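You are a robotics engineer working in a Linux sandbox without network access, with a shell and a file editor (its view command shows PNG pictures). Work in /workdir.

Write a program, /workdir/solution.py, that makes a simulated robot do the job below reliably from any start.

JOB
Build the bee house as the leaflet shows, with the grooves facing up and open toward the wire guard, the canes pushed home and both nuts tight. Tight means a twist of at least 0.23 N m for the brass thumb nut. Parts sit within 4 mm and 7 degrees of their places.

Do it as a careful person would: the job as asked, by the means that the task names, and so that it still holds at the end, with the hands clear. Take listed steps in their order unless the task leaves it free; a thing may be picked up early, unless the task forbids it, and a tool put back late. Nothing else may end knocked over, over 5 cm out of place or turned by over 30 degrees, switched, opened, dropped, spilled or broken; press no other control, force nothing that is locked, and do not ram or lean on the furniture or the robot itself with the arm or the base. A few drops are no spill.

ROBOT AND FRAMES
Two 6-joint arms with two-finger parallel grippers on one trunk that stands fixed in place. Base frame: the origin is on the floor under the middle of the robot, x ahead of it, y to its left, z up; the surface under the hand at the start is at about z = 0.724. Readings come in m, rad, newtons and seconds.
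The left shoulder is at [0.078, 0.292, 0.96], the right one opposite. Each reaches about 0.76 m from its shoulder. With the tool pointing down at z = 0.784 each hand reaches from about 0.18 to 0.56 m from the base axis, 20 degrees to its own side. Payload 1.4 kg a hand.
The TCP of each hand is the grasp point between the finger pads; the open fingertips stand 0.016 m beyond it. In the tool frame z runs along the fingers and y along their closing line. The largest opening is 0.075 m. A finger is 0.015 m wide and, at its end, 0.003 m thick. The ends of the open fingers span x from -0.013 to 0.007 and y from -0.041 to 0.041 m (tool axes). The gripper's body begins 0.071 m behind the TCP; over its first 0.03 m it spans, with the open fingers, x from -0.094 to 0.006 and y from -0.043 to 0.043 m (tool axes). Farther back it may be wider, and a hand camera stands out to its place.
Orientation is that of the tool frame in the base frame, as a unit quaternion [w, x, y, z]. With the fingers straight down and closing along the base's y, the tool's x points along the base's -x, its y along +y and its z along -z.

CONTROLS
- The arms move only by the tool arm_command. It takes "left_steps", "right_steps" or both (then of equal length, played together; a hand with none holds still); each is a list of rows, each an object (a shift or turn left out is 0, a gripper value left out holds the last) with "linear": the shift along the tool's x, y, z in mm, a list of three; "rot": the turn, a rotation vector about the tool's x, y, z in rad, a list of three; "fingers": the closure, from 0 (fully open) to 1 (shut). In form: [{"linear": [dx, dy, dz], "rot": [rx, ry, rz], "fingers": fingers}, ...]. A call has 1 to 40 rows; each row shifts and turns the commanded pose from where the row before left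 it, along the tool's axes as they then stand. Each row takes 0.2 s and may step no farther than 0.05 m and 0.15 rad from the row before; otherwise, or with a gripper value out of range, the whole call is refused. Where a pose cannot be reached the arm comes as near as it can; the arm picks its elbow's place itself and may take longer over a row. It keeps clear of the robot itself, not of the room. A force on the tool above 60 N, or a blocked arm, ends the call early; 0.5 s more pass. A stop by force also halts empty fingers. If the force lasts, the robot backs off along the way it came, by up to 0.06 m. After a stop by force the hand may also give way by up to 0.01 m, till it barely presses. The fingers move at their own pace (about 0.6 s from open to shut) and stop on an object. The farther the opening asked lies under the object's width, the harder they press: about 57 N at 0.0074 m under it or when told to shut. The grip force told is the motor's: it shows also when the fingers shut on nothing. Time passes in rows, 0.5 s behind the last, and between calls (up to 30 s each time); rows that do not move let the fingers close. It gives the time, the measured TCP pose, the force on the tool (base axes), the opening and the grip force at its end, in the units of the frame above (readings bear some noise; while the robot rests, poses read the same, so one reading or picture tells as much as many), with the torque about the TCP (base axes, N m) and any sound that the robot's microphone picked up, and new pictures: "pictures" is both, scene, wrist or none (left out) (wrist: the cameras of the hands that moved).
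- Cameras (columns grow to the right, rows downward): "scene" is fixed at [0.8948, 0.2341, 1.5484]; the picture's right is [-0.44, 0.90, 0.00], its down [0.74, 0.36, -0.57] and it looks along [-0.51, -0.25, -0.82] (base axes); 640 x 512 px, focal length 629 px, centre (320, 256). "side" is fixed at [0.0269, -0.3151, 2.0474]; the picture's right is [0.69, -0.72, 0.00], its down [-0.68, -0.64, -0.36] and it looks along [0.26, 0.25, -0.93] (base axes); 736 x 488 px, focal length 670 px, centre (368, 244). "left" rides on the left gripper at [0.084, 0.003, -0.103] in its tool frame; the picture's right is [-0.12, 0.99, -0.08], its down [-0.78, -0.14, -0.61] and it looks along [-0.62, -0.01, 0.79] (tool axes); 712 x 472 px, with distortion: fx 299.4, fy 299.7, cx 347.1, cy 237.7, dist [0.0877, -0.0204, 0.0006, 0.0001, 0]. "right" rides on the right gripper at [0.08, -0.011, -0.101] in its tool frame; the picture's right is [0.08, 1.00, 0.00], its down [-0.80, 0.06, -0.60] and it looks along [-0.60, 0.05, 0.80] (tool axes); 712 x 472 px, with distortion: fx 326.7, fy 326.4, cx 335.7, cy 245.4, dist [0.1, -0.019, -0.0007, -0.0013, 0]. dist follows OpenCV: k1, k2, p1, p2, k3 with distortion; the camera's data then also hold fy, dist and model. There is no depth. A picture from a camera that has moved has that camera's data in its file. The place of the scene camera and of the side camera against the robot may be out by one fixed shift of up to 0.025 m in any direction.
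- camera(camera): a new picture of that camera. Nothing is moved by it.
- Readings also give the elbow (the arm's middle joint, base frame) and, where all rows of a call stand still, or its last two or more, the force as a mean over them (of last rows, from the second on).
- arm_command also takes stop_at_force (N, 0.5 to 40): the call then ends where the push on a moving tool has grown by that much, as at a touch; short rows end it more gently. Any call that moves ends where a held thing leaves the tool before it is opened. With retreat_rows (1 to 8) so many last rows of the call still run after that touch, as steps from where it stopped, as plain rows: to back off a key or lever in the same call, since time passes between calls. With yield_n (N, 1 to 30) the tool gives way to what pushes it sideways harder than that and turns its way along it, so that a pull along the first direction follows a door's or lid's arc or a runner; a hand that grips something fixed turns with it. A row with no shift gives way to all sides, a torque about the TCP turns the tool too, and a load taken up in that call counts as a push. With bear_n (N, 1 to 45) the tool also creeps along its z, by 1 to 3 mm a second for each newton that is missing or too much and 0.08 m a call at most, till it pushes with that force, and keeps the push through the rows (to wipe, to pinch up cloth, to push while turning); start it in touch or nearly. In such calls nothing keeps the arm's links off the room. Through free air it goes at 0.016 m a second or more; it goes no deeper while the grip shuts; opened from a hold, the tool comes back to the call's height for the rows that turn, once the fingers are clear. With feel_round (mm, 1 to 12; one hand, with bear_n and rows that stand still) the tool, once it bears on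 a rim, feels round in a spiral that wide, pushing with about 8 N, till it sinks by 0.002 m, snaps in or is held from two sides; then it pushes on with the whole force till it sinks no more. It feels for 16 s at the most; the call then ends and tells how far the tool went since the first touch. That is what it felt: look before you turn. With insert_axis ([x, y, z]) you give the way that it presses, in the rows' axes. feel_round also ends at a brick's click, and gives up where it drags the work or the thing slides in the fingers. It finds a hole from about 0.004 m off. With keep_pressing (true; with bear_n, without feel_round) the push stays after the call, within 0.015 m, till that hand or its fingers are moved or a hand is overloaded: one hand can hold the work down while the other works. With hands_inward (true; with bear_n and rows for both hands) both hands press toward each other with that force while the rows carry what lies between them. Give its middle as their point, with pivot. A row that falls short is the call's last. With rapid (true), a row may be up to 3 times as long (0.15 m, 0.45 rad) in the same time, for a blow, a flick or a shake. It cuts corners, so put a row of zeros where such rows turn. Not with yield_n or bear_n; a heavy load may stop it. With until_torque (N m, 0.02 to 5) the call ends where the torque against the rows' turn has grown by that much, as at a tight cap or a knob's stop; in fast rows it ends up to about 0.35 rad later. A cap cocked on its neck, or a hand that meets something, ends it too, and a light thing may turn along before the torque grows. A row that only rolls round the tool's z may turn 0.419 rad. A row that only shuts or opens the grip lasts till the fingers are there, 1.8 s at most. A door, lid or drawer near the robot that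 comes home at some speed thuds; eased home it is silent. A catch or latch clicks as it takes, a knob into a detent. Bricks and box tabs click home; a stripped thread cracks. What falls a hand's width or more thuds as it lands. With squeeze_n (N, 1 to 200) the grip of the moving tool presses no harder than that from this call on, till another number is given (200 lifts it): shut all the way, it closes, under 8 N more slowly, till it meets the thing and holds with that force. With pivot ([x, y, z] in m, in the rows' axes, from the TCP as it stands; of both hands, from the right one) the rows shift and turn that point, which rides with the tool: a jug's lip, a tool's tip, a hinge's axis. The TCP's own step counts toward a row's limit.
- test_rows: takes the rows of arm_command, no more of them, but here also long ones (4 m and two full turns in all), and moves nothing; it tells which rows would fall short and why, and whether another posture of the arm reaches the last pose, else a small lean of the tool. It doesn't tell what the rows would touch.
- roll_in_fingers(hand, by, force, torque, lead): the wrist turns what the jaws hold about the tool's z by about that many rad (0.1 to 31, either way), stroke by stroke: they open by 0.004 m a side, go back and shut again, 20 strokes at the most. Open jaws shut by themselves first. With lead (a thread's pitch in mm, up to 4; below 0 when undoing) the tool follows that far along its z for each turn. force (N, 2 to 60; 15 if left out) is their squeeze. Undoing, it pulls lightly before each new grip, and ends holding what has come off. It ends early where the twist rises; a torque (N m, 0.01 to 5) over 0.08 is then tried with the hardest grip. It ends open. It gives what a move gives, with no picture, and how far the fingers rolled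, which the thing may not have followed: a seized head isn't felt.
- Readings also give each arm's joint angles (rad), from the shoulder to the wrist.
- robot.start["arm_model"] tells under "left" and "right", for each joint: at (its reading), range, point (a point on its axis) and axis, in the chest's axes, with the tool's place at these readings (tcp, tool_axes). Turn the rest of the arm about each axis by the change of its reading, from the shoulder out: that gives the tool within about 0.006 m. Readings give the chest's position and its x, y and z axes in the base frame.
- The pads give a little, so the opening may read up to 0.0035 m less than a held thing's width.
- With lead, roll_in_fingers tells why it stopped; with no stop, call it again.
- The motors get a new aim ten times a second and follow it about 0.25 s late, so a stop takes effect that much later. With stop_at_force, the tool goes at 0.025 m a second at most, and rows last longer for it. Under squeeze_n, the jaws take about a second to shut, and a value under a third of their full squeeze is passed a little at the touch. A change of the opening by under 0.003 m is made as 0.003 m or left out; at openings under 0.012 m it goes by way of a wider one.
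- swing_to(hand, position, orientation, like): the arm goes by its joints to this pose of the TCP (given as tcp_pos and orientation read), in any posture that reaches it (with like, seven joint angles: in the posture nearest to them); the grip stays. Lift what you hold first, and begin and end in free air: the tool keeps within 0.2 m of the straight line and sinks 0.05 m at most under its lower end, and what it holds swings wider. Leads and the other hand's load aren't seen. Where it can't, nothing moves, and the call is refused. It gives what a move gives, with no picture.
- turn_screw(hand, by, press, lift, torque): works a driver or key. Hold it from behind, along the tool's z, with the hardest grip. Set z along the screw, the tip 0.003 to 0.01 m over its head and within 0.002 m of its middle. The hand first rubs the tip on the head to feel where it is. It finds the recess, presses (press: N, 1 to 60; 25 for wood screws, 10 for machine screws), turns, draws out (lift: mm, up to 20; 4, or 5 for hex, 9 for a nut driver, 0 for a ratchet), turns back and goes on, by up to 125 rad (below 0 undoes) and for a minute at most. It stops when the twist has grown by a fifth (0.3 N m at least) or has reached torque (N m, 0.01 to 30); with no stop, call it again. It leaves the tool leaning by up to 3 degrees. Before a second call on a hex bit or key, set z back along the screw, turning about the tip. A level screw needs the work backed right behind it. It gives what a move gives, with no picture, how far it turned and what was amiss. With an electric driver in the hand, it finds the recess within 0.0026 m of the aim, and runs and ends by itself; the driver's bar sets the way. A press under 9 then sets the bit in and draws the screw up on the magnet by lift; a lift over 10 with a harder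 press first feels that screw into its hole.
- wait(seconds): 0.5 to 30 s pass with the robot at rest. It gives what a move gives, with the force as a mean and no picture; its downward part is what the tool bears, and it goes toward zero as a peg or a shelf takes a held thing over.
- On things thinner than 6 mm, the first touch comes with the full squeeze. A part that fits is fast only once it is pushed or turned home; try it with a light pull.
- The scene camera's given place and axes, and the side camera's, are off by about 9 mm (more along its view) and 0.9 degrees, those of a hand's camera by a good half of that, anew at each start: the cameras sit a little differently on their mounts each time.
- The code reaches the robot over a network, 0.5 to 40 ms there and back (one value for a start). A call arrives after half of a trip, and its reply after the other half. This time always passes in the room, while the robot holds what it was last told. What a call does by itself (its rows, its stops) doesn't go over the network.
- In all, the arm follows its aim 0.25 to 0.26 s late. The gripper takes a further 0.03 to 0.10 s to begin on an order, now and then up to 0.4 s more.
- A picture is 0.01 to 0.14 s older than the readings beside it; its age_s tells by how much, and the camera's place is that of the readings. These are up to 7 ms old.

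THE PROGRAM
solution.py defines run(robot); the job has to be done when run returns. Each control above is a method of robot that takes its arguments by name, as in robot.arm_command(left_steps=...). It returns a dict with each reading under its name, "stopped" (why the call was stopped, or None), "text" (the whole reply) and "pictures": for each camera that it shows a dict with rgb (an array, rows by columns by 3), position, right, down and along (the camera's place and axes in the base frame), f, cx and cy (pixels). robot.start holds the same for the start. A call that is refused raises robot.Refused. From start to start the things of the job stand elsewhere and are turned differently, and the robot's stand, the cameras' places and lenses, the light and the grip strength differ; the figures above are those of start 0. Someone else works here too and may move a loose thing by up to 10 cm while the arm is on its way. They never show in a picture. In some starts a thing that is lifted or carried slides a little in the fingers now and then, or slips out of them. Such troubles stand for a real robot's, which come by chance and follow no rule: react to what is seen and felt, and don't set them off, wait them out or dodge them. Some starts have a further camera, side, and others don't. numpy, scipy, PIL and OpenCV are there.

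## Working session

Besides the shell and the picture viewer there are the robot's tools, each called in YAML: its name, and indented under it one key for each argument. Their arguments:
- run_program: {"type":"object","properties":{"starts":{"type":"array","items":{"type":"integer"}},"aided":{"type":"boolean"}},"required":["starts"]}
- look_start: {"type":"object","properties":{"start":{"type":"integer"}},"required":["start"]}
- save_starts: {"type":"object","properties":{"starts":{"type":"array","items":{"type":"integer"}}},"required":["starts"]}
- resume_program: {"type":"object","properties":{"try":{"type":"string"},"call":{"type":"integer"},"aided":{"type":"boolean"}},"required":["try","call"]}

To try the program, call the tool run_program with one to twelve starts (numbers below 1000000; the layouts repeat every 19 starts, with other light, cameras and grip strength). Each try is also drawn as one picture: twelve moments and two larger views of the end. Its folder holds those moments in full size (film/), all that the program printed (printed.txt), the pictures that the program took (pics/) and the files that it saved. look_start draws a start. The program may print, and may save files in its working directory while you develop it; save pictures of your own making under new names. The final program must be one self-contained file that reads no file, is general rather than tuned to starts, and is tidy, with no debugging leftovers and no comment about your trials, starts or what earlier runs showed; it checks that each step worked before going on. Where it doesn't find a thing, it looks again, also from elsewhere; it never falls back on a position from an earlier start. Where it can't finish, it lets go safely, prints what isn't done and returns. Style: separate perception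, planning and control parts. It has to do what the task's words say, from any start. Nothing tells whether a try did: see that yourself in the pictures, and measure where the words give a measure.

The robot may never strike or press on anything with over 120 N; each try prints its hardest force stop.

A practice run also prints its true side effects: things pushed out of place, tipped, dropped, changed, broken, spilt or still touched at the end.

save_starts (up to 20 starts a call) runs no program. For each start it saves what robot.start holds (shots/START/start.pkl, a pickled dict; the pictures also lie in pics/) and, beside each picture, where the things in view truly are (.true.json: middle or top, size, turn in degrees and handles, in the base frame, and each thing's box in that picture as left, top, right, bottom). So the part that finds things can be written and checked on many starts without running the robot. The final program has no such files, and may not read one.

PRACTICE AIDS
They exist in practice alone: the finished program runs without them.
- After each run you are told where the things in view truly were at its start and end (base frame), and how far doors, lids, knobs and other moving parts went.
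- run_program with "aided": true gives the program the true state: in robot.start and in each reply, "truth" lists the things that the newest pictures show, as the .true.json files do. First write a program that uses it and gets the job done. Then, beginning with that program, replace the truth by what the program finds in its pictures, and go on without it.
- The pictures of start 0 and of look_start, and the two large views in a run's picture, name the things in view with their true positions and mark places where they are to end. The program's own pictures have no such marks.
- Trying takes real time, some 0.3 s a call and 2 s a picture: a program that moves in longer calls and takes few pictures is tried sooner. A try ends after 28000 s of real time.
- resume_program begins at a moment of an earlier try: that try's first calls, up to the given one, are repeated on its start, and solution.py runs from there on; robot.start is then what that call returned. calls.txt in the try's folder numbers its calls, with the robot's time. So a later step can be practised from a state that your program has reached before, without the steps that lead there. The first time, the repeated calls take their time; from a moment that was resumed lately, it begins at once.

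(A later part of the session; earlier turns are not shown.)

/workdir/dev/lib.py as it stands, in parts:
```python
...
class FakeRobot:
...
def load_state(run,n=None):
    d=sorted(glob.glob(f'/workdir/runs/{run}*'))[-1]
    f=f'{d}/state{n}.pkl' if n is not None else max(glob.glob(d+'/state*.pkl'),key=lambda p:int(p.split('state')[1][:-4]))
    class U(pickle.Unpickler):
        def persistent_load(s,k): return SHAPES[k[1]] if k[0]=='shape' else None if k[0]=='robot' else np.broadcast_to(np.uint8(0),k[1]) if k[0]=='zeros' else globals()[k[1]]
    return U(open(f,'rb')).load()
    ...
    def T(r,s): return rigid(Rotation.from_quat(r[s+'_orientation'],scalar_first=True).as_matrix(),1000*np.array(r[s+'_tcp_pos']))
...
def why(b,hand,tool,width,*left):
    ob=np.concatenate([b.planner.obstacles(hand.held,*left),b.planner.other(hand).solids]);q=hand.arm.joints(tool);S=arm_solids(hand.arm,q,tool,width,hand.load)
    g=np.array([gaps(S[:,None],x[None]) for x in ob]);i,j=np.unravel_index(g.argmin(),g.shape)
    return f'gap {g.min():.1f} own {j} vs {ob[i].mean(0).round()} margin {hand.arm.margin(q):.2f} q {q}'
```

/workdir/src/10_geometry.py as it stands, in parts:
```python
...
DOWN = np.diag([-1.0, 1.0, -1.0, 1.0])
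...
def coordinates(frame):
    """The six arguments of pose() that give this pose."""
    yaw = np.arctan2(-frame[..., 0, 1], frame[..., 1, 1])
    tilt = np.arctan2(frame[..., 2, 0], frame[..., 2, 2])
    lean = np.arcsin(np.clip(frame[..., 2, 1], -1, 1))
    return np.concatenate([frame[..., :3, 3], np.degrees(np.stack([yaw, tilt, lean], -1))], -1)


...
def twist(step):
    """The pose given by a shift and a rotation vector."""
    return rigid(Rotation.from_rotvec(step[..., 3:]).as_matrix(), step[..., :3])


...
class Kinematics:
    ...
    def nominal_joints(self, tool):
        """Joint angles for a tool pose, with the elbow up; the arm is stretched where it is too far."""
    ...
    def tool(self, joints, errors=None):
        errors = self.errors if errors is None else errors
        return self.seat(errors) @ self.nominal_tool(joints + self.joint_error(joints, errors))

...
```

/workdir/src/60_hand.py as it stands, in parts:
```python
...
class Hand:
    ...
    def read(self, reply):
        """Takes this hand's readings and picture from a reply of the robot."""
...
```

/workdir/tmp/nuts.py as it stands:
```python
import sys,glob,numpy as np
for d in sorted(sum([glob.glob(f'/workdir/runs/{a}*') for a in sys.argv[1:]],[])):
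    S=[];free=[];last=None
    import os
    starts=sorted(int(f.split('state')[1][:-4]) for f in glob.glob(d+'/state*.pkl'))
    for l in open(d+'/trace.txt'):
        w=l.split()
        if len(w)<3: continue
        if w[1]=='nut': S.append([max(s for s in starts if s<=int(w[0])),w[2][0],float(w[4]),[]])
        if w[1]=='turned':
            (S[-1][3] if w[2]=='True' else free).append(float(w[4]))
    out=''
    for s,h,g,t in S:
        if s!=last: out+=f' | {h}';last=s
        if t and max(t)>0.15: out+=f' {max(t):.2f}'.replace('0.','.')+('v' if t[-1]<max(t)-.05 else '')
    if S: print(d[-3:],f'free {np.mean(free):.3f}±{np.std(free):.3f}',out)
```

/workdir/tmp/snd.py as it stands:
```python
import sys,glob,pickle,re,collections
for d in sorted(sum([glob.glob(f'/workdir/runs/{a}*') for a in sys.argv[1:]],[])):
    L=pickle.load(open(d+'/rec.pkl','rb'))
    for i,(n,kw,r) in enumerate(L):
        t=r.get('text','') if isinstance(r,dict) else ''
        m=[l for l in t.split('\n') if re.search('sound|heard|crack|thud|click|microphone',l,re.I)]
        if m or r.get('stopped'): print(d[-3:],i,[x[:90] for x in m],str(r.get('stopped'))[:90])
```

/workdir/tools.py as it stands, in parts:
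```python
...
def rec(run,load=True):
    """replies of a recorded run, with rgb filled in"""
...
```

run_program:
  starts: [205,206,207,208,209,210,211,212,213,214]

```text
start 205: the program ran to its end; ended at 1494 s after 539 calls; force stops 0; side effects: none; picture: runs/079_start205/film.png
truly, at the start (base frame, m): bee house floor middle [0.473, -0.116, 0.787], turned -90.0 degrees; pale nest tray middle [0.265, -0.339, 0.732], turned -49.0 degrees; pale nest tray middle [0.22, -0.144, 0.732], turned 132.0 degrees; pale nest tray middle [0.305, 0.065, 0.732], turned -79.0 degrees; dark nest tray middle [0.273, 0.322, 0.732], turned -72.0 degrees; dark nest tray middle [0.202, -0.492, 0.732], turned -127.0 degrees; dark nest tray middle [0.32, -0.208, 0.732], turned 8.0 degrees; cane block middle [0.299, 0.191, 0.736], turned -163.0 degrees; cane block middle [0.259, -0.007, 0.736], turned -89.0 degrees; bamboo cane middle [0.5, 0.293, 0.736], turned -96.0 degrees; bamboo cane middle [0.497, 0.263, 0.736], turned -96.0 degrees; bamboo cane middle [0.482, 0.232, 0.736], turned -96.0 degrees; bamboo cane middle [0.49, 0.197, 0.736], turned -96.0 degrees; short wall middle [0.438, -0.253, 0.775], turned -6.0 degrees; long wall middle [0.435, -0.281, 0.775], turned -6.0 degrees; short wall middle [0.432, -0.309, 0.775], turned -6.0 degrees
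truly, at the end (base frame, m): bee house floor middle [0.377, -0.098, 0.787], turned -108.0 degrees; pale nest tray middle [0.391, -0.067, 0.79], turned -109.0 degrees; pale nest tray middle [0.391, -0.066, 0.758], turned -108.0 degrees; pale nest tray middle [0.391, -0.067, 0.774], turned -108.0 degrees; dark nest tray middle [0.37, -0.133, 0.774], turned -108.0 degrees; dark nest tray middle [0.37, -0.132, 0.79], turned -107.0 degrees; dark nest tray middle [0.37, -0.132, 0.758], turned -107.0 degrees; cane block middle [0.392, -0.067, 0.81], turned -107.0 degrees; cane block middle [0.37, -0.132, 0.81], turned -107.0 degrees; bamboo cane middle [0.382, -0.077, 0.81], turned -107.0 degrees; bamboo cane middle [0.39, -0.054, 0.81], turned -107.0 degrees; bamboo cane middle [0.361, -0.143, 0.81], turned -107.0 degrees; short wall middle [0.402, -0.034, 0.781], turned -18.0 degrees; long wall middle [0.436, -0.117, 0.781], turned 72.0 degrees; short wall middle [0.381, -0.1, 0.781], turned -18.0 degrees; wire guard middle [0.32, -0.08, 0.781], turned 72.0 degrees
The bee house is built and both nuts are tight.
real 3255 in calls 2899 calls 540

start 206: the program ran to its end; ended at 1390 s after 502 calls; force stops 0; side effects: none; picture: runs/079_start206/film.png
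truly, at the start (base frame, m): bee house floor middle [0.42, -0.089, 0.785], turned -85.0 degrees; pale nest tray middle [0.3, -0.166, 0.73], turned -173.0 degrees; pale nest tray middle [0.225, -0.429, 0.73], turned 152.0 degrees; pale nest tray middle [0.269, -0.009, 0.73], turned 122.0 degrees; dark nest tray middle [0.211, -0.126, 0.73], turned 143.0 degrees; dark nest tray middle [0.232, 0.305, 0.73], turned -136.0 degrees; dark nest tray middle [0.235, -0.3, 0.73], turned -58.0 degrees; cane block middle [0.211, 0.15, 0.734], turned -80.0 degrees; cane block middle [0.228, 0.063, 0.734], turned -81.0 degrees; bamboo cane middle [0.428, 0.32, 0.734], turned -90.0 degrees; bamboo cane middle [0.428, 0.289, 0.734], turned -90.0 degrees; bamboo cane middle [0.428, 0.256, 0.734], turned -90.0 degrees; bamboo cane middle [0.428, 0.224, 0.734], turned -90.0 degrees; short wall middle [0.424, -0.23, 0.773], turned 0.0 degrees; long wall middle [0.424, -0.258, 0.773], turned 0.0 degrees; short wall middle [0.424, -0.286, 0.773], turned 0.0 degrees
truly, at the end (base frame, m): bee house floor middle [0.383, -0.088, 0.785], turned -95.0 degrees; pale nest tray middle [0.388, -0.054, 0.756], turned -95.0 degrees; pale nest tray middle [0.389, -0.054, 0.788], turned -96.0 degrees; dark nest tray middle [0.384, -0.123, 0.772], turned -95.0 degrees; dark nest tray middle [0.383, -0.123, 0.756], turned -95.0 degrees; dark nest tray middle [0.383, -0.122, 0.788], turned -95.0 degrees; cane block middle [0.389, -0.054, 0.808], turned -95.0 degrees; cane block middle [0.384, -0.123, 0.808], turned -94.0 degrees; bamboo cane middle [0.377, -0.135, 0.808], turned -94.0 degrees; bamboo cane middle [0.379, -0.11, 0.807], turned -94.0 degrees; bamboo cane middle [0.384, -0.041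, 0.807], turned -95.0 degrees; bamboo cane middle [0.381, -0.065, 0.807], turned -96.0 degrees; short wall middle [0.386, -0.088, 0.779], turned -5.0 degrees; long wall middle [0.444, -0.093, 0.779], turned 85.0 degrees; short wall middle [0.392, -0.019, 0.779], turned -5.0 degrees; wire guard middle [0.322, -0.083, 0.779], turned 85.0 degrees
The bee house is built and both nuts are tight.
real 2884 in calls 2569 calls 503

start 207: the program ran to its end; ended at 1339 s after 485 calls; force stops 0; side effects: none; picture: runs/079_start207/film.png
truly, at the start (base frame, m): bee house floor middle [0.477, -0.052, 0.787], turned -106.0 degrees; pale nest tray middle [0.244, -0.427, 0.732], turned -8.0 degrees; pale nest tray middle [0.333, 0.303, 0.732], turned 69.0 degrees; pale nest tray middle [0.321, 0.19, 0.732], turned 80.0 degrees; dark nest tray middle [0.256, -0.186, 0.732], turned 90.0 degrees; dark nest tray middle [0.282, 0.032, 0.732], turned -68.0 degrees; dark nest tray middle [0.311, -0.08, 0.732], turned -80.0 degrees; cane block middle [0.307, 0.115, 0.736], turned 85.0 degrees; cane block middle [0.236, -0.302, 0.736], turned -156.0 degrees; bamboo cane middle [0.53, 0.362, 0.735], turned -98.0 degrees; bamboo cane middle [0.526, 0.332, 0.735], turned -98.0 degrees; bamboo cane middle [0.521, 0.299, 0.735], turned -98.0 degrees; bamboo cane middle [0.502, 0.27, 0.735], turned -99.0 degrees; short wall middle [0.451, -0.181, 0.775], turned -8.0 degrees; long wall middle [0.447, -0.209, 0.775], turned -8.0 degrees; short wall middle [0.444, -0.237, 0.775], turned -8.0 degrees
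truly, at the end (base frame, m): bee house floor middle [0.368, -0.025, 0.787], turned -94.0 degrees; pale nest tray middle [0.374, 0.009, 0.79], turned -95.0 degrees; pale nest tray middle [0.373, 0.009, 0.758], turned -95.0 degrees; pale nest tray middle [0.374, 0.01, 0.774], turned -95.0 degrees; dark nest tray middle [0.368, -0.06, 0.79], turned -94.0 degrees; dark nest tray middle [0.369, -0.06, 0.774], turned -94.0 degrees; dark nest tray middle [0.37, -0.06, 0.758], turned -94.0 degrees; cane block middle [0.369, -0.059, 0.81], turned -93.0 degrees; cane block middle [0.374, 0.01, 0.81], turned -93.0 degrees; bamboo cane middle [0.368, -0.002, 0.809], turned -93.0 degrees; bamboo cane middle [0.364, -0.046, 0.809], turned -93.0 degrees; bamboo cane middle [0.363, -0.071, 0.809], turned -93.0 degrees; bamboo cane middle [0.369, 0.022, 0.809], turned -92.0 degrees; short wall middle [0.371, -0.025, 0.78], turned -4.0 degrees; long wall middle [0.429, -0.029, 0.781], turned 86.0 degrees; short wall middle [0.376, 0.044, 0.78], turned -4.0 degrees
The bee house is built and both nuts are tight.
real 2710 in calls 2466 calls 486

start 208: the program ran to its end; ended at 1372 s after 518 calls; force stops 0; side effects: none; picture: runs/079_start208/film.png
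truly, at the start (base frame, m): bee house floor middle [0.534, -0.028, 0.78], turned -78.0 degrees; pale nest tray middle [0.316, -0.095, 0.725], turned -98.0 degrees; pale nest tray middle [0.364, -0.227, 0.725], turned 1.0 degrees; pale nest tray middle [0.343, 0.372, 0.725], turned -12.0 degrees; dark nest tray middle [0.307, 0.247, 0.725], turned -88.0 degrees; dark nest tray middle [0.327, -0.335, 0.725], turned -70.0 degrees; dark nest tray middle [0.292, 0.071, 0.725], turned -86.0 degrees; cane block middle [0.362, 0.0, 0.729], turned -94.0 degrees; cane block middle [0.342, -0.45, 0.729], turned -19.0 degrees; bamboo cane middle [0.485, 0.4, 0.729], turned -86.0 degrees; bamboo cane middle [0.487, 0.369, 0.729], turned -86.0 degrees; bamboo cane middle [0.489, 0.336, 0.729], turned -86.0 degrees; bamboo cane middle [0.501, 0.285, 0.729], turned -86.0 degrees; short wall middle [0.516, -0.149, 0.768], turned 4.0 degrees; long wall middle [0.518, -0.177, 0.768], turned 4.0 degrees; short wall middle [0.52, -0.205, 0.768], turned 4.0 degrees
truly, at the end (base frame, m): bee house floor middle [0.379, -0.01, 0.78], turned -88.0 degrees; pale nest tray middle [0.381, 0.024, 0.783], turned -90.0 degrees; pale nest tray middle [0.382, 0.024, 0.751], turned -88.0 degrees; pale nest tray middle [0.382, 0.024, 0.767], turned -89.0 degrees; dark nest tray middle [0.384, -0.045, 0.767], turned -88.0 degrees; dark nest tray middle [0.384, -0.045, 0.751], turned -88.0 degrees; dark nest tray middle [0.384, -0.045, 0.783], turned -88.0 degrees; cane block middle [0.385, -0.045, 0.803], turned -87.0 degrees; cane block middle [0.382, 0.024, 0.803], turned -89.0 degrees; short wall middle [0.385, -0.079, 0.774], turned 2.0 degrees; long wall middle [0.441, -0.009, 0.774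], turned 92.0 degrees; short wall middle [0.381, 0.059, 0.774], turned 2.0 degrees; wire guard middle [0.319, -0.012, 0.774], turned 92.0 degrees; short wall middle [0.383, -0.011, 0.774], turned 2.0 degrees; red roof middle [0.376, -0.011, 0.832], turned -88.0 degrees; brass thumb nut middle [0.407, 0.025, 0.844], turned -64.0 degrees
The bee house is built and both nuts are tight.
real 3193 in calls 2937 calls 519

start 209: the program ran to its end; ended at 1545 s after 586 calls; force stops 0; side effects: none; picture: runs/079_start209/film.png
truly, at the start (base frame, m): bee house floor middle [0.5, -0.059, 0.787], turned -98.0 degrees; pale nest tray middle [0.316, 0.156, 0.732], turned 76.0 degrees; pale nest tray middle [0.326, -0.199, 0.732], turned -89.0 degrees; pale nest tray middle [0.289, -0.282, 0.732], turned 76.0 degrees; dark nest tray middle [0.363, 0.223, 0.732], turned 82.0 degrees; dark nest tray middle [0.292, -0.373, 0.732], turned -112.0 degrees; dark nest tray middle [0.315, -0.006, 0.732], turned 48.0 degrees; cane block middle [0.321, -0.112, 0.736], turned 90.0 degrees; cane block middle [0.325, 0.085, 0.736], turned -110.0 degrees; bamboo cane middle [0.534, 0.351, 0.736], turned -93.0 degrees; bamboo cane middle [0.532, 0.321, 0.736], turned -93.0 degrees; bamboo cane middle [0.53, 0.287, 0.736], turned -93.0 degrees; bamboo cane middle [0.528, 0.255, 0.736], turned -93.0 degrees; short wall middle [0.496, -0.197, 0.775], turned -3.0 degrees; long wall middle [0.491, -0.281, 0.775], turned -3.0 degrees; short wall middle [0.493, -0.253, 0.775], turned -3.0 degrees
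truly, at the end (base frame, m): bee house floor middle [0.395, -0.024, 0.787], turned -90.0 degrees; pale nest tray middle [0.398, 0.01, 0.774], turned -90.0 degrees; pale nest tray middle [0.398, 0.011, 0.758], turned -90.0 degrees; pale nest tray middle [0.397, 0.01, 0.79], turned -91.0 degrees; dark nest tray middle [0.398, -0.058, 0.774], turned -90.0 degrees; dark nest tray middle [0.398, -0.059, 0.79], turned -89.0 degrees; dark nest tray middle [0.399, -0.059, 0.758], turned -89.0 degrees; cane block middle [0.398, -0.059, 0.81], turned -89.0 degrees; cane block middle [0.397, 0.01, 0.81], turned -91.0 degrees; bamboo cane middle [0.391, 0.023, 0.809], turned -92.0 degrees; bamboo cane middle [0.391, -0.002, 0.809], turned -92.0 degrees; bamboo cane middle [0.392, -0.046, 0.809], turned -88.0 degrees; bamboo cane middle [0.393, -0.071, 0.809], turned -89.0 degrees; short wall middle [0.398, 0.045, 0.781], turned 0.0 degrees; long wall middle [0.456, -0.024, 0.781], turned 90.0 degrees; short wall middle [0.398, -0.093, 0.781], turned 0.0 degrees
The bee house is built and both nuts are tight.
real 3075 in calls 2784 calls 587

start 210: the program ran to its end; ended at 1330 s after 500 calls; force stops 0; side effects: none; picture: runs/079_start210/film.png
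truly, at the start (base frame, m): bee house floor middle [0.513, -0.057, 0.777], turned -103.0 degrees; pale nest tray middle [0.431, 0.32, 0.722], turned -122.0 degrees; pale nest tray middle [0.394, 0.234, 0.722], turned 86.0 degrees; pale nest tray middle [0.297, -0.239, 0.722], turned 82.0 degrees; dark nest tray middle [0.291, -0.161, 0.722], turned 73.0 degrees; dark nest tray middle [0.265, -0.349, 0.722], turned 132.0 degrees; dark nest tray middle [0.367, 0.158, 0.722], turned 89.0 degrees; cane block middle [0.329, 0.079, 0.726], turned -79.0 degrees; cane block middle [0.337, -0.04, 0.726], turned -131.0 degrees; bamboo cane middle [0.634, 0.361, 0.726], turned -104.0 degrees; bamboo cane middle [0.629, 0.33, 0.726], turned -104.0 degrees; bamboo cane middle [0.618, 0.298, 0.726], turned -104.0 degrees; bamboo cane middle [0.611, 0.267, 0.726], turned -104.0 degrees; short wall middle [0.498, -0.172, 0.765], turned -14.0 degrees; long wall middle [0.491, -0.199, 0.765], turned -14.0 degrees; short wall middle [0.484, -0.226, 0.765], turned -14.0 degrees
truly, at the end (base frame, m): bee house floor middle [0.374, -0.027, 0.777], turned -92.0 degrees; pale nest tray middle [0.378, 0.007, 0.748], turned -91.0 degrees; pale nest tray middle [0.378, 0.007, 0.764], turned -92.0 degrees; pale nest tray middle [0.378, 0.007, 0.78], turned -93.0 degrees; dark nest tray middle [0.376, -0.062, 0.764], turned -92.0 degrees; dark nest tray middle [0.377, -0.061, 0.78], turned -90.0 degrees; dark nest tray middle [0.376, -0.062, 0.748], turned -92.0 degrees; cane block middle [0.378, 0.007, 0.8], turned -92.0 degrees; cane block middle [0.377, -0.062, 0.8], turned -92.0 degrees; bamboo cane middle [0.371, -0.049, 0.799], turned -92.0 degrees; bamboo cane middle [0.37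, -0.074, 0.799], turned -93.0 degrees; bamboo cane middle [0.372, -0.005, 0.799], turned -92.0 degrees; bamboo cane middle [0.372, 0.02, 0.799], turned -92.0 degrees; short wall middle [0.379, 0.042, 0.771], turned -2.0 degrees; long wall middle [0.435, -0.028, 0.771], turned 88.0 degrees; short wall middle [0.375, -0.096, 0.771], turned -1.0 degrees
The bee house is built and both nuts are tight.
real 2651 in calls 2424 calls 501

start 211: the program ran to its end; ended at 1466 s after 563 calls; force stops 0; side effects: none; picture: runs/079_start211/film.png
truly, at the start (base frame, m): bee house floor middle [0.516, 0.009, 0.782], turned -80.0 degrees; pale nest tray middle [0.346, -0.227, 0.727], turned 95.0 degrees; pale nest tray middle [0.349, -0.127, 0.727], turned -167.0 degrees; pale nest tray middle [0.318, 0.066, 0.727], turned 104.0 degrees; dark nest tray middle [0.336, 0.239, 0.727], turned -116.0 degrees; dark nest tray middle [0.381, -0.301, 0.727], turned 96.0 degrees; dark nest tray middle [0.311, 0.346, 0.727], turned 106.0 degrees; cane block middle [0.37, 0.149, 0.731], turned -93.0 degrees; cane block middle [0.321, -0.027, 0.731], turned -101.0 degrees; bamboo cane middle [0.49, 0.431, 0.731], turned -85.0 degrees; bamboo cane middle [0.493, 0.401, 0.731], turned -85.0 degrees; bamboo cane middle [0.496, 0.367, 0.731], turned -85.0 degrees; bamboo cane middle [0.499, 0.335, 0.731], turned -85.0 degrees; short wall middle [0.537, -0.116, 0.77], turned 5.0 degrees; long wall middle [0.539, -0.144, 0.77], turned 5.0 degrees; short wall middle [0.542, -0.172, 0.77], turned 5.0 degrees
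truly, at the end (base frame, m): bee house floor middle [0.379, -0.008, 0.782], turned -93.0 degrees; pale nest tray middle [0.384, 0.026, 0.769], turned -93.0 degrees; pale nest tray middle [0.384, 0.026, 0.753], turned -93.0 degrees; pale nest tray middle [0.384, 0.026, 0.785], turned -94.0 degrees; dark nest tray middle [0.381, -0.042, 0.753], turned -93.0 degrees; dark nest tray middle [0.381, -0.042, 0.769], turned -93.0 degrees; dark nest tray middle [0.38, -0.043, 0.785], turned -92.0 degrees; cane block middle [0.385, 0.026, 0.805], turned -92.0 degrees; cane block middle [0.381, -0.043, 0.805], turned -92.0 degrees; bamboo cane middle [0.379, 0.038, 0.804], turned -92.0 degrees; bamboo cane middle [0.375, -0.03, 0.804], turned -92.0 degrees; bamboo cane middle [0.374, -0.054, 0.804], turned -93.0 degrees; bamboo cane middle [0.378, 0.014, 0.804], turned -93.0 degrees; short wall middle [0.386, 0.06, 0.776], turned -3.0 degrees; long wall middle [0.441, -0.011, 0.776], turned 87.0 degrees; short wall middle [0.379, -0.077, 0.776], turned -3.0 degrees
The bee house is built and both nuts are tight.
real 3035 in calls 2765 calls 564

start 212: the program ran to its end; ended at 1541 s after 539 calls; force stops 0; side effects: none; picture: runs/079_start212/film.png
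truly, at the start (base frame, m): bee house floor middle [0.468, -0.051, 0.788], turned -102.0 degrees; pale nest tray middle [0.29, 0.017, 0.733], turned -105.0 degrees; pale nest tray middle [0.263, -0.381, 0.733], turned 35.0 degrees; pale nest tray middle [0.272, 0.133, 0.733], turned -127.0 degrees; dark nest tray middle [0.322, 0.234, 0.733], turned 146.0 degrees; dark nest tray middle [0.273, -0.195, 0.733], turned 106.0 degrees; dark nest tray middle [0.247, -0.282, 0.733], turned -106.0 degrees; cane block middle [0.282, 0.388, 0.737], turned -102.0 degrees; cane block middle [0.241, -0.082, 0.737], turned 21.0 degrees; bamboo cane middle [0.475, 0.379, 0.737], turned -91.0 degrees; bamboo cane middle [0.474, 0.349, 0.737], turned -91.0 degrees; bamboo cane middle [0.473, 0.315, 0.737], turned -91.0 degrees; bamboo cane middle [0.461, 0.268, 0.737], turned -92.0 degrees; short wall middle [0.457, -0.17, 0.776], turned -1.0 degrees; long wall middle [0.455, -0.254, 0.776], turned -1.0 degrees; short wall middle [0.455, -0.226, 0.776], turned -1.0 degrees
truly, at the end (base frame, m): bee house floor middle [0.381, -0.023, 0.788], turned -94.0 degrees; pale nest tray middle [0.386, 0.011, 0.759], turned -94.0 degrees; pale nest tray middle [0.387, 0.011, 0.791], turned -93.0 degrees; pale nest tray middle [0.387, 0.012, 0.775], turned -94.0 degrees; dark nest tray middle [0.382, -0.057, 0.759], turned -94.0 degrees; dark nest tray middle [0.381, -0.057, 0.791], turned -93.0 degrees; dark nest tray middle [0.381, -0.058, 0.775], turned -94.0 degrees; cane block middle [0.381, -0.057, 0.811], turned -93.0 degrees; cane block middle [0.387, 0.011, 0.811], turned -93.0 degrees; bamboo cane middle [0.38, -0.001, 0.811], turned -94.0 degrees; bamboo cane middle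 [0.376, -0.045, 0.811], turned -93.0 degrees; bamboo cane middle [0.382, 0.024, 0.811], turned -93.0 degrees; short wall middle [0.389, 0.046, 0.782], turned -4.0 degrees; long wall middle [0.442, -0.027, 0.782], turned 86.0 degrees; short wall middle [0.384, -0.023, 0.782], turned -4.0 degrees; wire guard middle [0.32, -0.019, 0.782], turned 86.0 degrees
The bee house is built and both nuts are tight.
real 3116 in calls 2719 calls 540

start 213: the program ran to its end; ended at 1418 s after 542 calls; force stops 0; side effects: none; picture: runs/079_start213/film.png
truly, at the start (base frame, m): bee house floor middle [0.515, -0.153, 0.785], turned 69.0 degrees; pale nest tray middle [0.278, -0.396, 0.73], turned 12.0 degrees; pale nest tray middle [0.332, -0.164, 0.73], turned 64.0 degrees; pale nest tray middle [0.407, 0.264, 0.73], turned 124.0 degrees; dark nest tray middle [0.342, -0.08, 0.73], turned 90.0 degrees; dark nest tray middle [0.225, -0.514, 0.73], turned 1.0 degrees; dark nest tray middle [0.311, -0.271, 0.73], turned -76.0 degrees; cane block middle [0.384, 0.022, 0.734], turned 79.0 degrees; cane block middle [0.384, 0.117, 0.734], turned 78.0 degrees; bamboo cane middle [0.614, 0.233, 0.734], turned -103.0 degrees; bamboo cane middle [0.588, 0.208, 0.734], turned -103.0 degrees; bamboo cane middle [0.6, 0.171, 0.734], turned -103.0 degrees; bamboo cane middle [0.597, 0.139, 0.734], turned -104.0 degrees; short wall middle [0.484, -0.301, 0.773], turned -13.0 degrees; long wall middle [0.465, -0.382, 0.773], turned -13.0 degrees; short wall middle [0.471, -0.355, 0.773], turned -13.0 degrees
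truly, at the end (base frame, m): bee house floor middle [0.361, -0.008, 0.785], turned -88.0 degrees; pale nest tray middle [0.362, 0.027, 0.756], turned -89.0 degrees; pale nest tray middle [0.363, 0.026, 0.772], turned -89.0 degrees; pale nest tray middle [0.362, 0.027, 0.788], turned -89.0 degrees; dark nest tray middle [0.366, -0.042, 0.772], turned -88.0 degrees; dark nest tray middle [0.366, -0.043, 0.756], turned -88.0 degrees; dark nest tray middle [0.366, -0.042, 0.788], turned -87.0 degrees; cane block middle [0.362, 0.027, 0.808], turned -88.0 degrees; cane block middle [0.366, -0.042, 0.808], turned -88.0 degrees; bamboo cane middle [0.36, -0.054, 0.808], turned -89.0 degrees; bamboo cane middle [0.355, 0.039, 0.808], turned -88.0 degrees; bamboo cane middle [0.359, -0.03, 0.808], turned 92.0 degrees; bamboo cane middle [0.356, 0.014, 0.808], turned -88.0 degrees; short wall middle [0.361, 0.061, 0.779], turned 3.0 degrees; long wall middle [0.422, -0.005, 0.779], turned 92.0 degrees; short wall middle [0.364, -0.008, 0.779], turned 3.0 degrees
The bee house is built and both nuts are tight.
real 3123 in calls 2862 calls 543

start 214: the program ran to its end; ended at 1447 s after 522 calls; force stops 1, the hardest at 67 N; side effects: none; picture: runs/079_start214/film.png
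truly, at the start (base frame, m): bee house floor middle [0.431, -0.012, 0.778], turned 13.0 degrees; pale nest tray middle [0.282, -0.048, 0.723], turned 114.0 degrees; pale nest tray middle [0.241, -0.338, 0.723], turned 0.0 degrees; pale nest tray middle [0.225, 0.132, 0.723], turned -87.0 degrees; dark nest tray middle [0.229, 0.346, 0.723], turned -41.0 degrees; dark nest tray middle [0.261, -0.166, 0.723], turned 89.0 degrees; dark nest tray middle [0.384, -0.275, 0.723], turned -83.0 degrees; cane block middle [0.265, 0.062, 0.727], turned -95.0 degrees; cane block middle [0.228, 0.206, 0.727], turned -71.0 degrees; bamboo cane middle [0.414, 0.436, 0.727], turned -86.0 degrees; bamboo cane middle [0.416, 0.406, 0.727], turned -86.0 degrees; bamboo cane middle [0.425, 0.372, 0.727], turned -86.0 degrees; bamboo cane middle [0.421, 0.34, 0.727], turned -86.0 degrees; short wall middle [0.449, -0.112, 0.766], turned 4.0 degrees; long wall middle [0.451, -0.14, 0.766], turned 4.0 degrees; short wall middle [0.453, -0.168, 0.766], turned 4.0 degrees
truly, at the end (base frame, m): bee house floor middle [0.373, -0.013, 0.778], turned -93.0 degrees; pale nest tray middle [0.379, 0.021, 0.765], turned -94.0 degrees; pale nest tray middle [0.378, 0.021, 0.749], turned -94.0 degrees; pale nest tray middle [0.378, 0.021, 0.781], turned -92.0 degrees; dark nest tray middle [0.375, -0.047, 0.781], turned -92.0 degrees; dark nest tray middle [0.375, -0.048, 0.749], turned -93.0 degrees; dark nest tray middle [0.375, -0.047, 0.765], turned -93.0 degrees; cane block middle [0.379, 0.021, 0.801], turned -93.0 degrees; cane block middle [0.374, -0.048, 0.801], turned -92.0 degrees; bamboo cane middle [0.373, 0.033, 0.8], turned -93.0 degrees; bamboo cane middle [0.371, 0.008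, 0.8], turned -94.0 degrees; bamboo cane middle [0.366, -0.035, 0.8], turned -91.0 degrees; short wall middle [0.38, 0.056, 0.772], turned -3.0 degrees; long wall middle [0.434, -0.016, 0.772], turned 87.0 degrees; short wall middle [0.373, -0.082, 0.772], turned -3.0 degrees; wire guard middle [0.313, -0.01, 0.772], turned 87.0 degrees
The bee house is built and both nuts are tight.
real 2986 in calls 2714 calls 523
```

```bash
cd /workdir; ./sm 079 | sed 's/ f1//g; s/| [0-9]*:/|/g; s/ [0-9]*:N[0-9]*=[-0-9.]*//g' | cut -c1-900; python3 tmp/nuts.py 079; python3 tmp/snd.py 079
```

```text
079_start205 |DTr |PTl |PTr |DTl(9) |DTr |PTr(22) pick |PTr |DTl(inf) pick 
   !!92 no free way for the right hand |CBl |CBl(8) |CBr 
   !!127 the cane block has been moved |CBl |drag |Cl P |Cl P |Cl P |Cl P |drag |SWr |SWr |SWr |WGr P |LWr P |Rr |Nl(7) |Nr f3 |Nl(7) |Nr
079_start206 |PTl |DTl(11) |DTr 
   !!31 the right hand was held up |DTr 
   !!32 the right hand was held up |DTr(7) |PTl |DTl(11) |PTr(9) 
   !!76 the pale tray has been moved |PTr |DTl(inf) pick |DTr |CBr(9) |CBr |CBl(9) |CBl |drag |Cl P |Cl P |Cl P |Cl P |drag |SWr P |SWr P |SWr |WGr P |LWr P |Rr |Nl |Nl(7) |Nr
079_start207 |DTr |PTl(9) |PTr |DTr |PTl(9) |PTr |PTr(10) |PTr |DTl(10) |DTr |CBr |CBr(13) |CBl |drag |Cl P |Cl P |Cl P |Cl P |drag |SWr |SWr |SWr |WGr P |LWr |Rl |Nl |Nl(5)
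079_start208 |PTr 
   !!17 the right hand was held up |DTr |PTl |DTl(9) |DTr |PTl |DTl(9) |DTr |CBr |CBr |drag |Cl P |Cl f3 P |Cl P |Cl(6) P |drag |SWr |SWr |SWr f3 |WGr P |LWr |Rl |Nl f6 |Nl
079_start209 |DTr |PTr f2 |PTr(7) |DTl(8) 
   !!62 the dark tray has been moved |DTr |PTr(9) |PTr 
   !!88 the right hand was held up |PTr |DTl(inf) shove |DTr f5 |CBr 
   !!139 the cane block has been moved |CBr 
   !!144 the right hand was held up |CBr f4 |CBr(8) 
   !!172 the right hand was held up |CBr(8) |CBr |drag |Cl P |Cl P |Cl P |Cl P |drag |SWr |SWr |SWr |WGr |LWr |Rl(7) |Rl |Nl0 |Nl f4
079_start210 |PTl |DTl(9) |DTr |PTl(9) |PTr f2 |DTr(9) |DTr |PTr(9) |PTl |DTr(9) |DTr |CBr |CBr |drag |Cl P |Cl P |Cl(7) P |Cl(5) P |drag |SWr |SWr |SWr |WGr P |LWr |Rr(6) f4 |Nl |Nl
079_start211 |PTl |DTl |DTr(9) 
   !!37 the right hand was held up |DTr(9) 
   !!43 the dark tray has been moved |PTr(9) |PTl |DTr(9) |DTr |PTr(9) |PTl |DTl(9) |DTl |CBl f9 |CBr |drag |Cl P |Cl P |Cl P |Cl 
   !!245 the cane has been moved |Cl P |drag |SWr |SWr |SWr P |WGr |LWr |Rl |Nl |Nl
079_start212 |PTr(8) |DTl(8) |DTr |PTr(9) |PTl 
   !!55 the pale tray has been moved |PTl |DTr(9) |DTr |DTr(11) |DTr |PTr(28) pick |PTl |CBr 
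   !!137 the right hand was held up 
   !!155 the cane block has not stayed in its place |CBr |CBl(8) |CBr |drag |Cl P |Cl P |Cl P |Cl 
   !!243 the cane has been moved |Cl P |drag |SWr |SWr |SWr |WGr P |LWr |Rl f2 |Nl |Nl(10) |Nl
079_start213 |PTr |DTr |PTr |DTr |PTr |DTr(9) |DTr |CBr |CBr |drag |drag |Cl P |Cl(6) 
   !!157 the grasp of the cane failed |Cl(8) P |Cl(7) P |Cl(11) |Cr P |drag |drag |SWr |SWr |SWr |WGr |LWr |Rr |Nl f6 |Nl(16) |Nr 
   !!344 the nut has been moved |Nr
079_start214 |PTr f2 |DTr |PTl |DTr |DTl(10) |DTl |PTl(10) |PTl |CBr 
   !!113 the cane block is turned otherwise than planned 
   !!114 the right hand was held up |CBl |CBl(9) |CBl |drag |Cl P |Cl P |Cl P |Cl(5) P |drag |SWr |SWr P |SWr(18) |SWr(6) |WGr P |LWr |Rl(7) |Rl f2 |Nl |Nl f2
205 free 0.028±0.026  | r .40 | r .37 | r .46
206 free 0.025±0.028  | r .52 | r .37 | r .39
207 free 0.021±0.029  | r .47 | l .36 | r .36
208 free 0.027±0.032  | l .39 | r .56 | l .45
209 free 0.019±0.023  | l .43 | r .38 | l .37
210 free 0.010±0.024  | r .47 | l .40 | r .42
211 free 0.021±0.019  | r .36 | l .33v .31v | r .34v .37
212 free 0.025±0.031  | l .41 | r .44 | l .41
213 free 0.030±0.026  | l .38 | r .35v .35v | l .35v .35v
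214 free 0.014±0.022  | r .39 | l .37 | r .40
208 17 [] stopped in row 5 (right hand): the held thing left the tool; the commanded pose is now the
209 88 [] stopped in row 5 (right hand): the held thing left the tool; the commanded pose is now the
209 144 [] stopped in row 6 (right hand): the held thing left the tool; the commanded pose is now the
209 172 [] stopped in row 5 (right hand): the held thing left the tool; the commanded pose is now the
211 37 [] stopped in row 5 (right hand): the held thing left the tool; the commanded pose is now the
212 137 [] stopped in row 9 (right hand): the held thing left the tool; the commanded pose is now the
214 114 [] stopped in row 13 (right hand): the force on the tool passed its limit at 67 N (the readin
```

View /workdir/runs/079_start214/film.png

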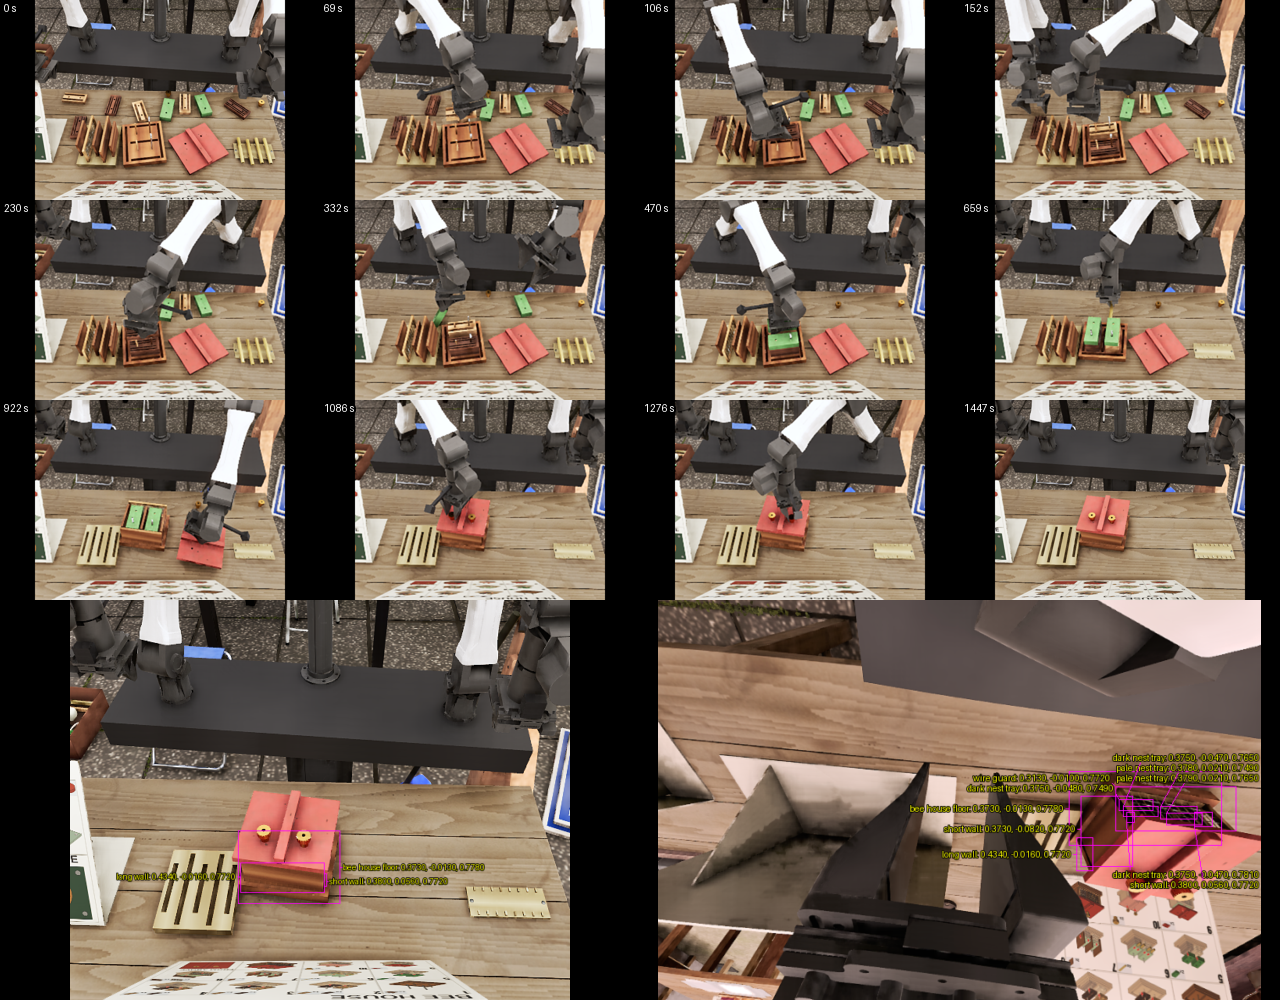

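```bash
cd /workdir && ./tr 079_start214 | grep -v "worth" | awk '$1>=108 && $1<=122' | cut -c1-200; cat > tmp/t.py <<'E'
exec(open("/workdir/dev/lib.py").read())
import re
for run,ns in (('079_start214',(113,114)),('079_start206',(30,31,32))):
  L=tools.rec(run,False)
  for n in ns: 
    r=L[n][2];print(n,len(L[n][1].get('right_steps',[])),r['right_tcp_pos'],r['right_joint angles'],r['right_force'],r['left_tcp_pos'],[l for l in r['text'].split('\n') if not re.match(r'(left_|right_|clock|chest)',l)])
b=load_state('079_start214',113);h=b.hands[1]
L=tools.rec('079_start214',False);aim=h.aim
for i,row in enumerate(L[114][1]['right_steps']):
    aim=aim@twist(np.r_[row.get('linear',[0,0,0]),row.get('rot',[0,0,0])].astype(float));q=h.arm.nominal_joints(aim);T=h.arm.tool(q)
    if i%2==0 or 9<i<14: print(i+1,coordinates(T@DOWN).round(),why(b,h,T,h.width))
E
./py tmp/t.py
```

```text
108    at grip [0.47 0.01 0.91]
109    width 43.90
110     look r [-1.1 -0.52 0.12] *cack:0.88/111 flor:0.72/235 roof:0.84/256 daay:0.22/69 shll:0.83/82
111     trim r [-21.8 -5.3 10.9] [-3.9 -0.07 1.7]
111     look r [-1.5 0.67 0.60] *cack:0.17/117 *flor:0.82/59 daay:0.90/160 roof:0.86/214 paay:0.46/37
112     trim l [-2.6 -0.60 1.9] [-0.01 -0.28 0.23]
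113     look r [-1.6 0.95 0.95] l [1.3 0.08 -0.04] *cack:0.42/167 *flor:0.76/441 daay:0.84/343 roof:0.84/230 paay:0.59/186
113 SETBACK the cane block is turned otherwise than planned
114 SETBACK the right hand was held up
115     trim l [-0.98 0.53 -0.74] [-0.19 0.56 -0.23]
116     trim r [3.9 -14.7 -2.5] [-0.76 3.5 0.50]
116     look r [-0.98 0.72 0.37] *cack:0.43/117 flor:0.89/165 paay:0.89/173 shll:0.44/50 wack:0.62/66
119     look r [-0.27 0.38 -0.13] *cack:0.31/135 paay:0.85/193 flor:0.88/185 wack:0.68/57 shll:0.33/42
120     look r [-0.34 0.57 0.03] *cack:0.95/116 paay:0.86/193 flor:0.89/185 shll:0.54/45 wack:0.73/57
120 PLAN cane block left 0.75 [308.0 -152.4 112.4] [4.5 180.0 30.0]
121     trim r [0.42 0.78 -7.7] [-0.67 -0.58 0.27]
122     trim l [0.50 2.2 -1.4] [0.10 0.33 -0.29]
122     look l [1.0 0.66 0.38] *cack:0.92/146 wack:0.64/68 flor:0.84/50 shll:0.11/45 loll:0.61/40Traceback (most recent call last):
  File "/workdir/tmp/t.py", line 6, in <module>
    r=L[n][2];print(n,len(L[n][1].get('right_steps',[])),r['right_tcp_pos'],r['right_joint angles'],r['right_force'],r['left_tcp_pos'],[l for l in r['text'].split('\n') if not re.match(r'(left_|right_|clock|chest)',l)])
                                                         ~^^^^^^^^^^^^^^^^^
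KeyError: 'right_tcp_pos'
```

```bash
cd /workdir; sed -i 's/(113,114))/(111,114,116))/' tmp/t.py; ./py tmp/t.py | cut -c1-420; ./tr 079_start214 | grep -v "worth" | awk '$1>=105 && $1<=108' | cut -c1-200; ./ov 079_start214 0.44 o0110_r o0111_r o0113_r o0113_l o0116_r o0119_r
```

```text
111 26 [0.3698, 0.0071, 0.8885] [0.766, 0.796, 0.0, 1.065, 1.29, 1.311, -1.038] [-3.6, -1.5, 3.4] [0.2321, 0.341, 0.9851] ["right joints allow a turn about the tool's z of: [3.142, -0.873]"]
114 14 [0.3385, -0.1023, 0.8251] [0.703, 0.386, 0.0, 1.998, 0.62, 1.529, -0.986] [-1.0, -0.8, 0.7] [0.3118, 0.1901, 0.9913] ["right joints allow a turn about the tool's z of: [3.142, -1.047]", 'stops so far: 1, the hardest at 67 N', 'stopped in row 13 (right hand): the force on the tool passed its limit at 67 N (the readings are from after the stop); the commanded pose is now the measured one']
116 14 [0.2911, -0.1131, 0.7824] [0.953, 0.799, 0.0, 1.731, 1.004, 1.866, -0.852] [0.4, 1.7, 0.3] [0.2309, 0.342, 0.9858] ["right joints allow a turn about the tool's z of: [2.967, -1.222]", 'stops so far: 1, the hardest at 67 N']
30 0 [0.2402, -0.3434, 0.9909] [-0.166, -0.208, 0.0, 1.962, 1.346, 1.588, -0.237] [0.4, -0.3, 0.0] [0.2348, 0.3407, 0.9871] ["left joints allow a turn about the tool's z of: [1.92, -2.443]"]
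31 28 [0.2427, 0.2623, 0.7974] [1.264, 1.068, 0.0, 1.005, 0.482, 1.593, -0.019] [-1.1, -2.3, 0.8] [0.2348, 0.3407, 0.9871] ['right hand out of reach, approached as far as the arm can: row 26 (row 26: the arm would meet the other arm; short by 0.01 m and 0.0 rad)', "right joints allow a turn about the tool's z of: [0.175, 0.0]"]
32 11 [0.248, 0.2629, 0.7977] [1.255, 1.07, 0.0, 1.002, 0.475, 1.588, -0.024] [-2.1, -6.0, 0.8] [0.2348, 0.3407, 0.9871] ['right hand out of reach, approached as far as the arm can: row 8 (row 8: the arm would meet the other arm; short by 0.008 m and 0.0 rad)', "right joints allow a turn about the tool's z of: [0.349, 0.0]"]
1 [370.   8. 895. 103.  10.   4.] gap 3.4 own 12 vs [394.  11. 840.] margin 0.26 q [ 0.76  0.76  1.11  1.28  1.31 -1.05]
3 [359. -31. 894. 103.  10.   4.] gap 16.0 own 0 vs [434.  -9. 730.] margin 0.35 q [ 0.71  0.61  1.36  1.18  1.31 -1.09]
5 [341. -96. 894. 103.  10.   4.] gap 12.4 own 12 vs [ 454. -136.  769.] margin 0.44 q [ 0.61  0.4   1.68  1.09  1.31 -1.19]
7 [ 324. -144.  845.   98.   -2.    5.] gap 16.0 own 0 vs [434.  -9. 730.] margin 0.56 q [ 0.61  0.43  1.88  0.97  1.48 -1.11]
9 [ 303. -192.  811.   93.  -14.    4.] gap 16.0 own 0 vs [434.  -9. 730.] margin 0.68 q [ 0.62  0.47  2.06  0.86  1.66 -1.02]
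11 [ 283. -230.  793.   91.  -23.    1.] gap 16.0 own 0 vs [434.  -9. 730.] margin 0.77 q [ 0.62  0.5   2.19  0.77  1.8  -0.94]
12 [ 277. -241.  789.   90.  -25.    1.] gap 16.0 own 0 vs [434.  -9. 730.] margin 0.79 q [ 0.62  0.51  2.23  0.74  1.84 -0.92]
13 [ 275. -245.  788.   90.  -26.    0.] gap 16.0 own 0 vs [434.  -9. 730.] margin 0.80 q [ 0.62  0.51  2.25  0.73  1.85 -0.91]
14 [ 275. -245.  788.   90.  -26.    0.] gap 16.0 own 0 vs [434.  -9. 730.] margin 0.80 q [ 0.62  0.51  2.25  0.73  1.85 -0.91]
105     look l [0.43 -0.03 -0.80] *flor:0.83/217 *paay:0.83/213 daay:0.81/273 shll:0.78/91 wird:0.78/101
105    placed 0.83 [0.03 0.38 0.82 0.00 0.19 -0.32]
105 PLAN cane block right 3.32 [267.4 62.0 -4.3] [34.4 -0.00 10.0]
106     trim l [0.22 -0.57 -1.4] [-0.32 -0.24 -0.01]
107     trim r [-1.3 -0.03 -1.1] [-0.05 0.39 -0.40]
107     look r [-0.72 -1.1 0.24] *cack:0.95/118 flor:0.69/272 roof:0.85/234 daay:0.34/139 paay:0.82/51
108    at grip [0.47 0.01 0.91]
```

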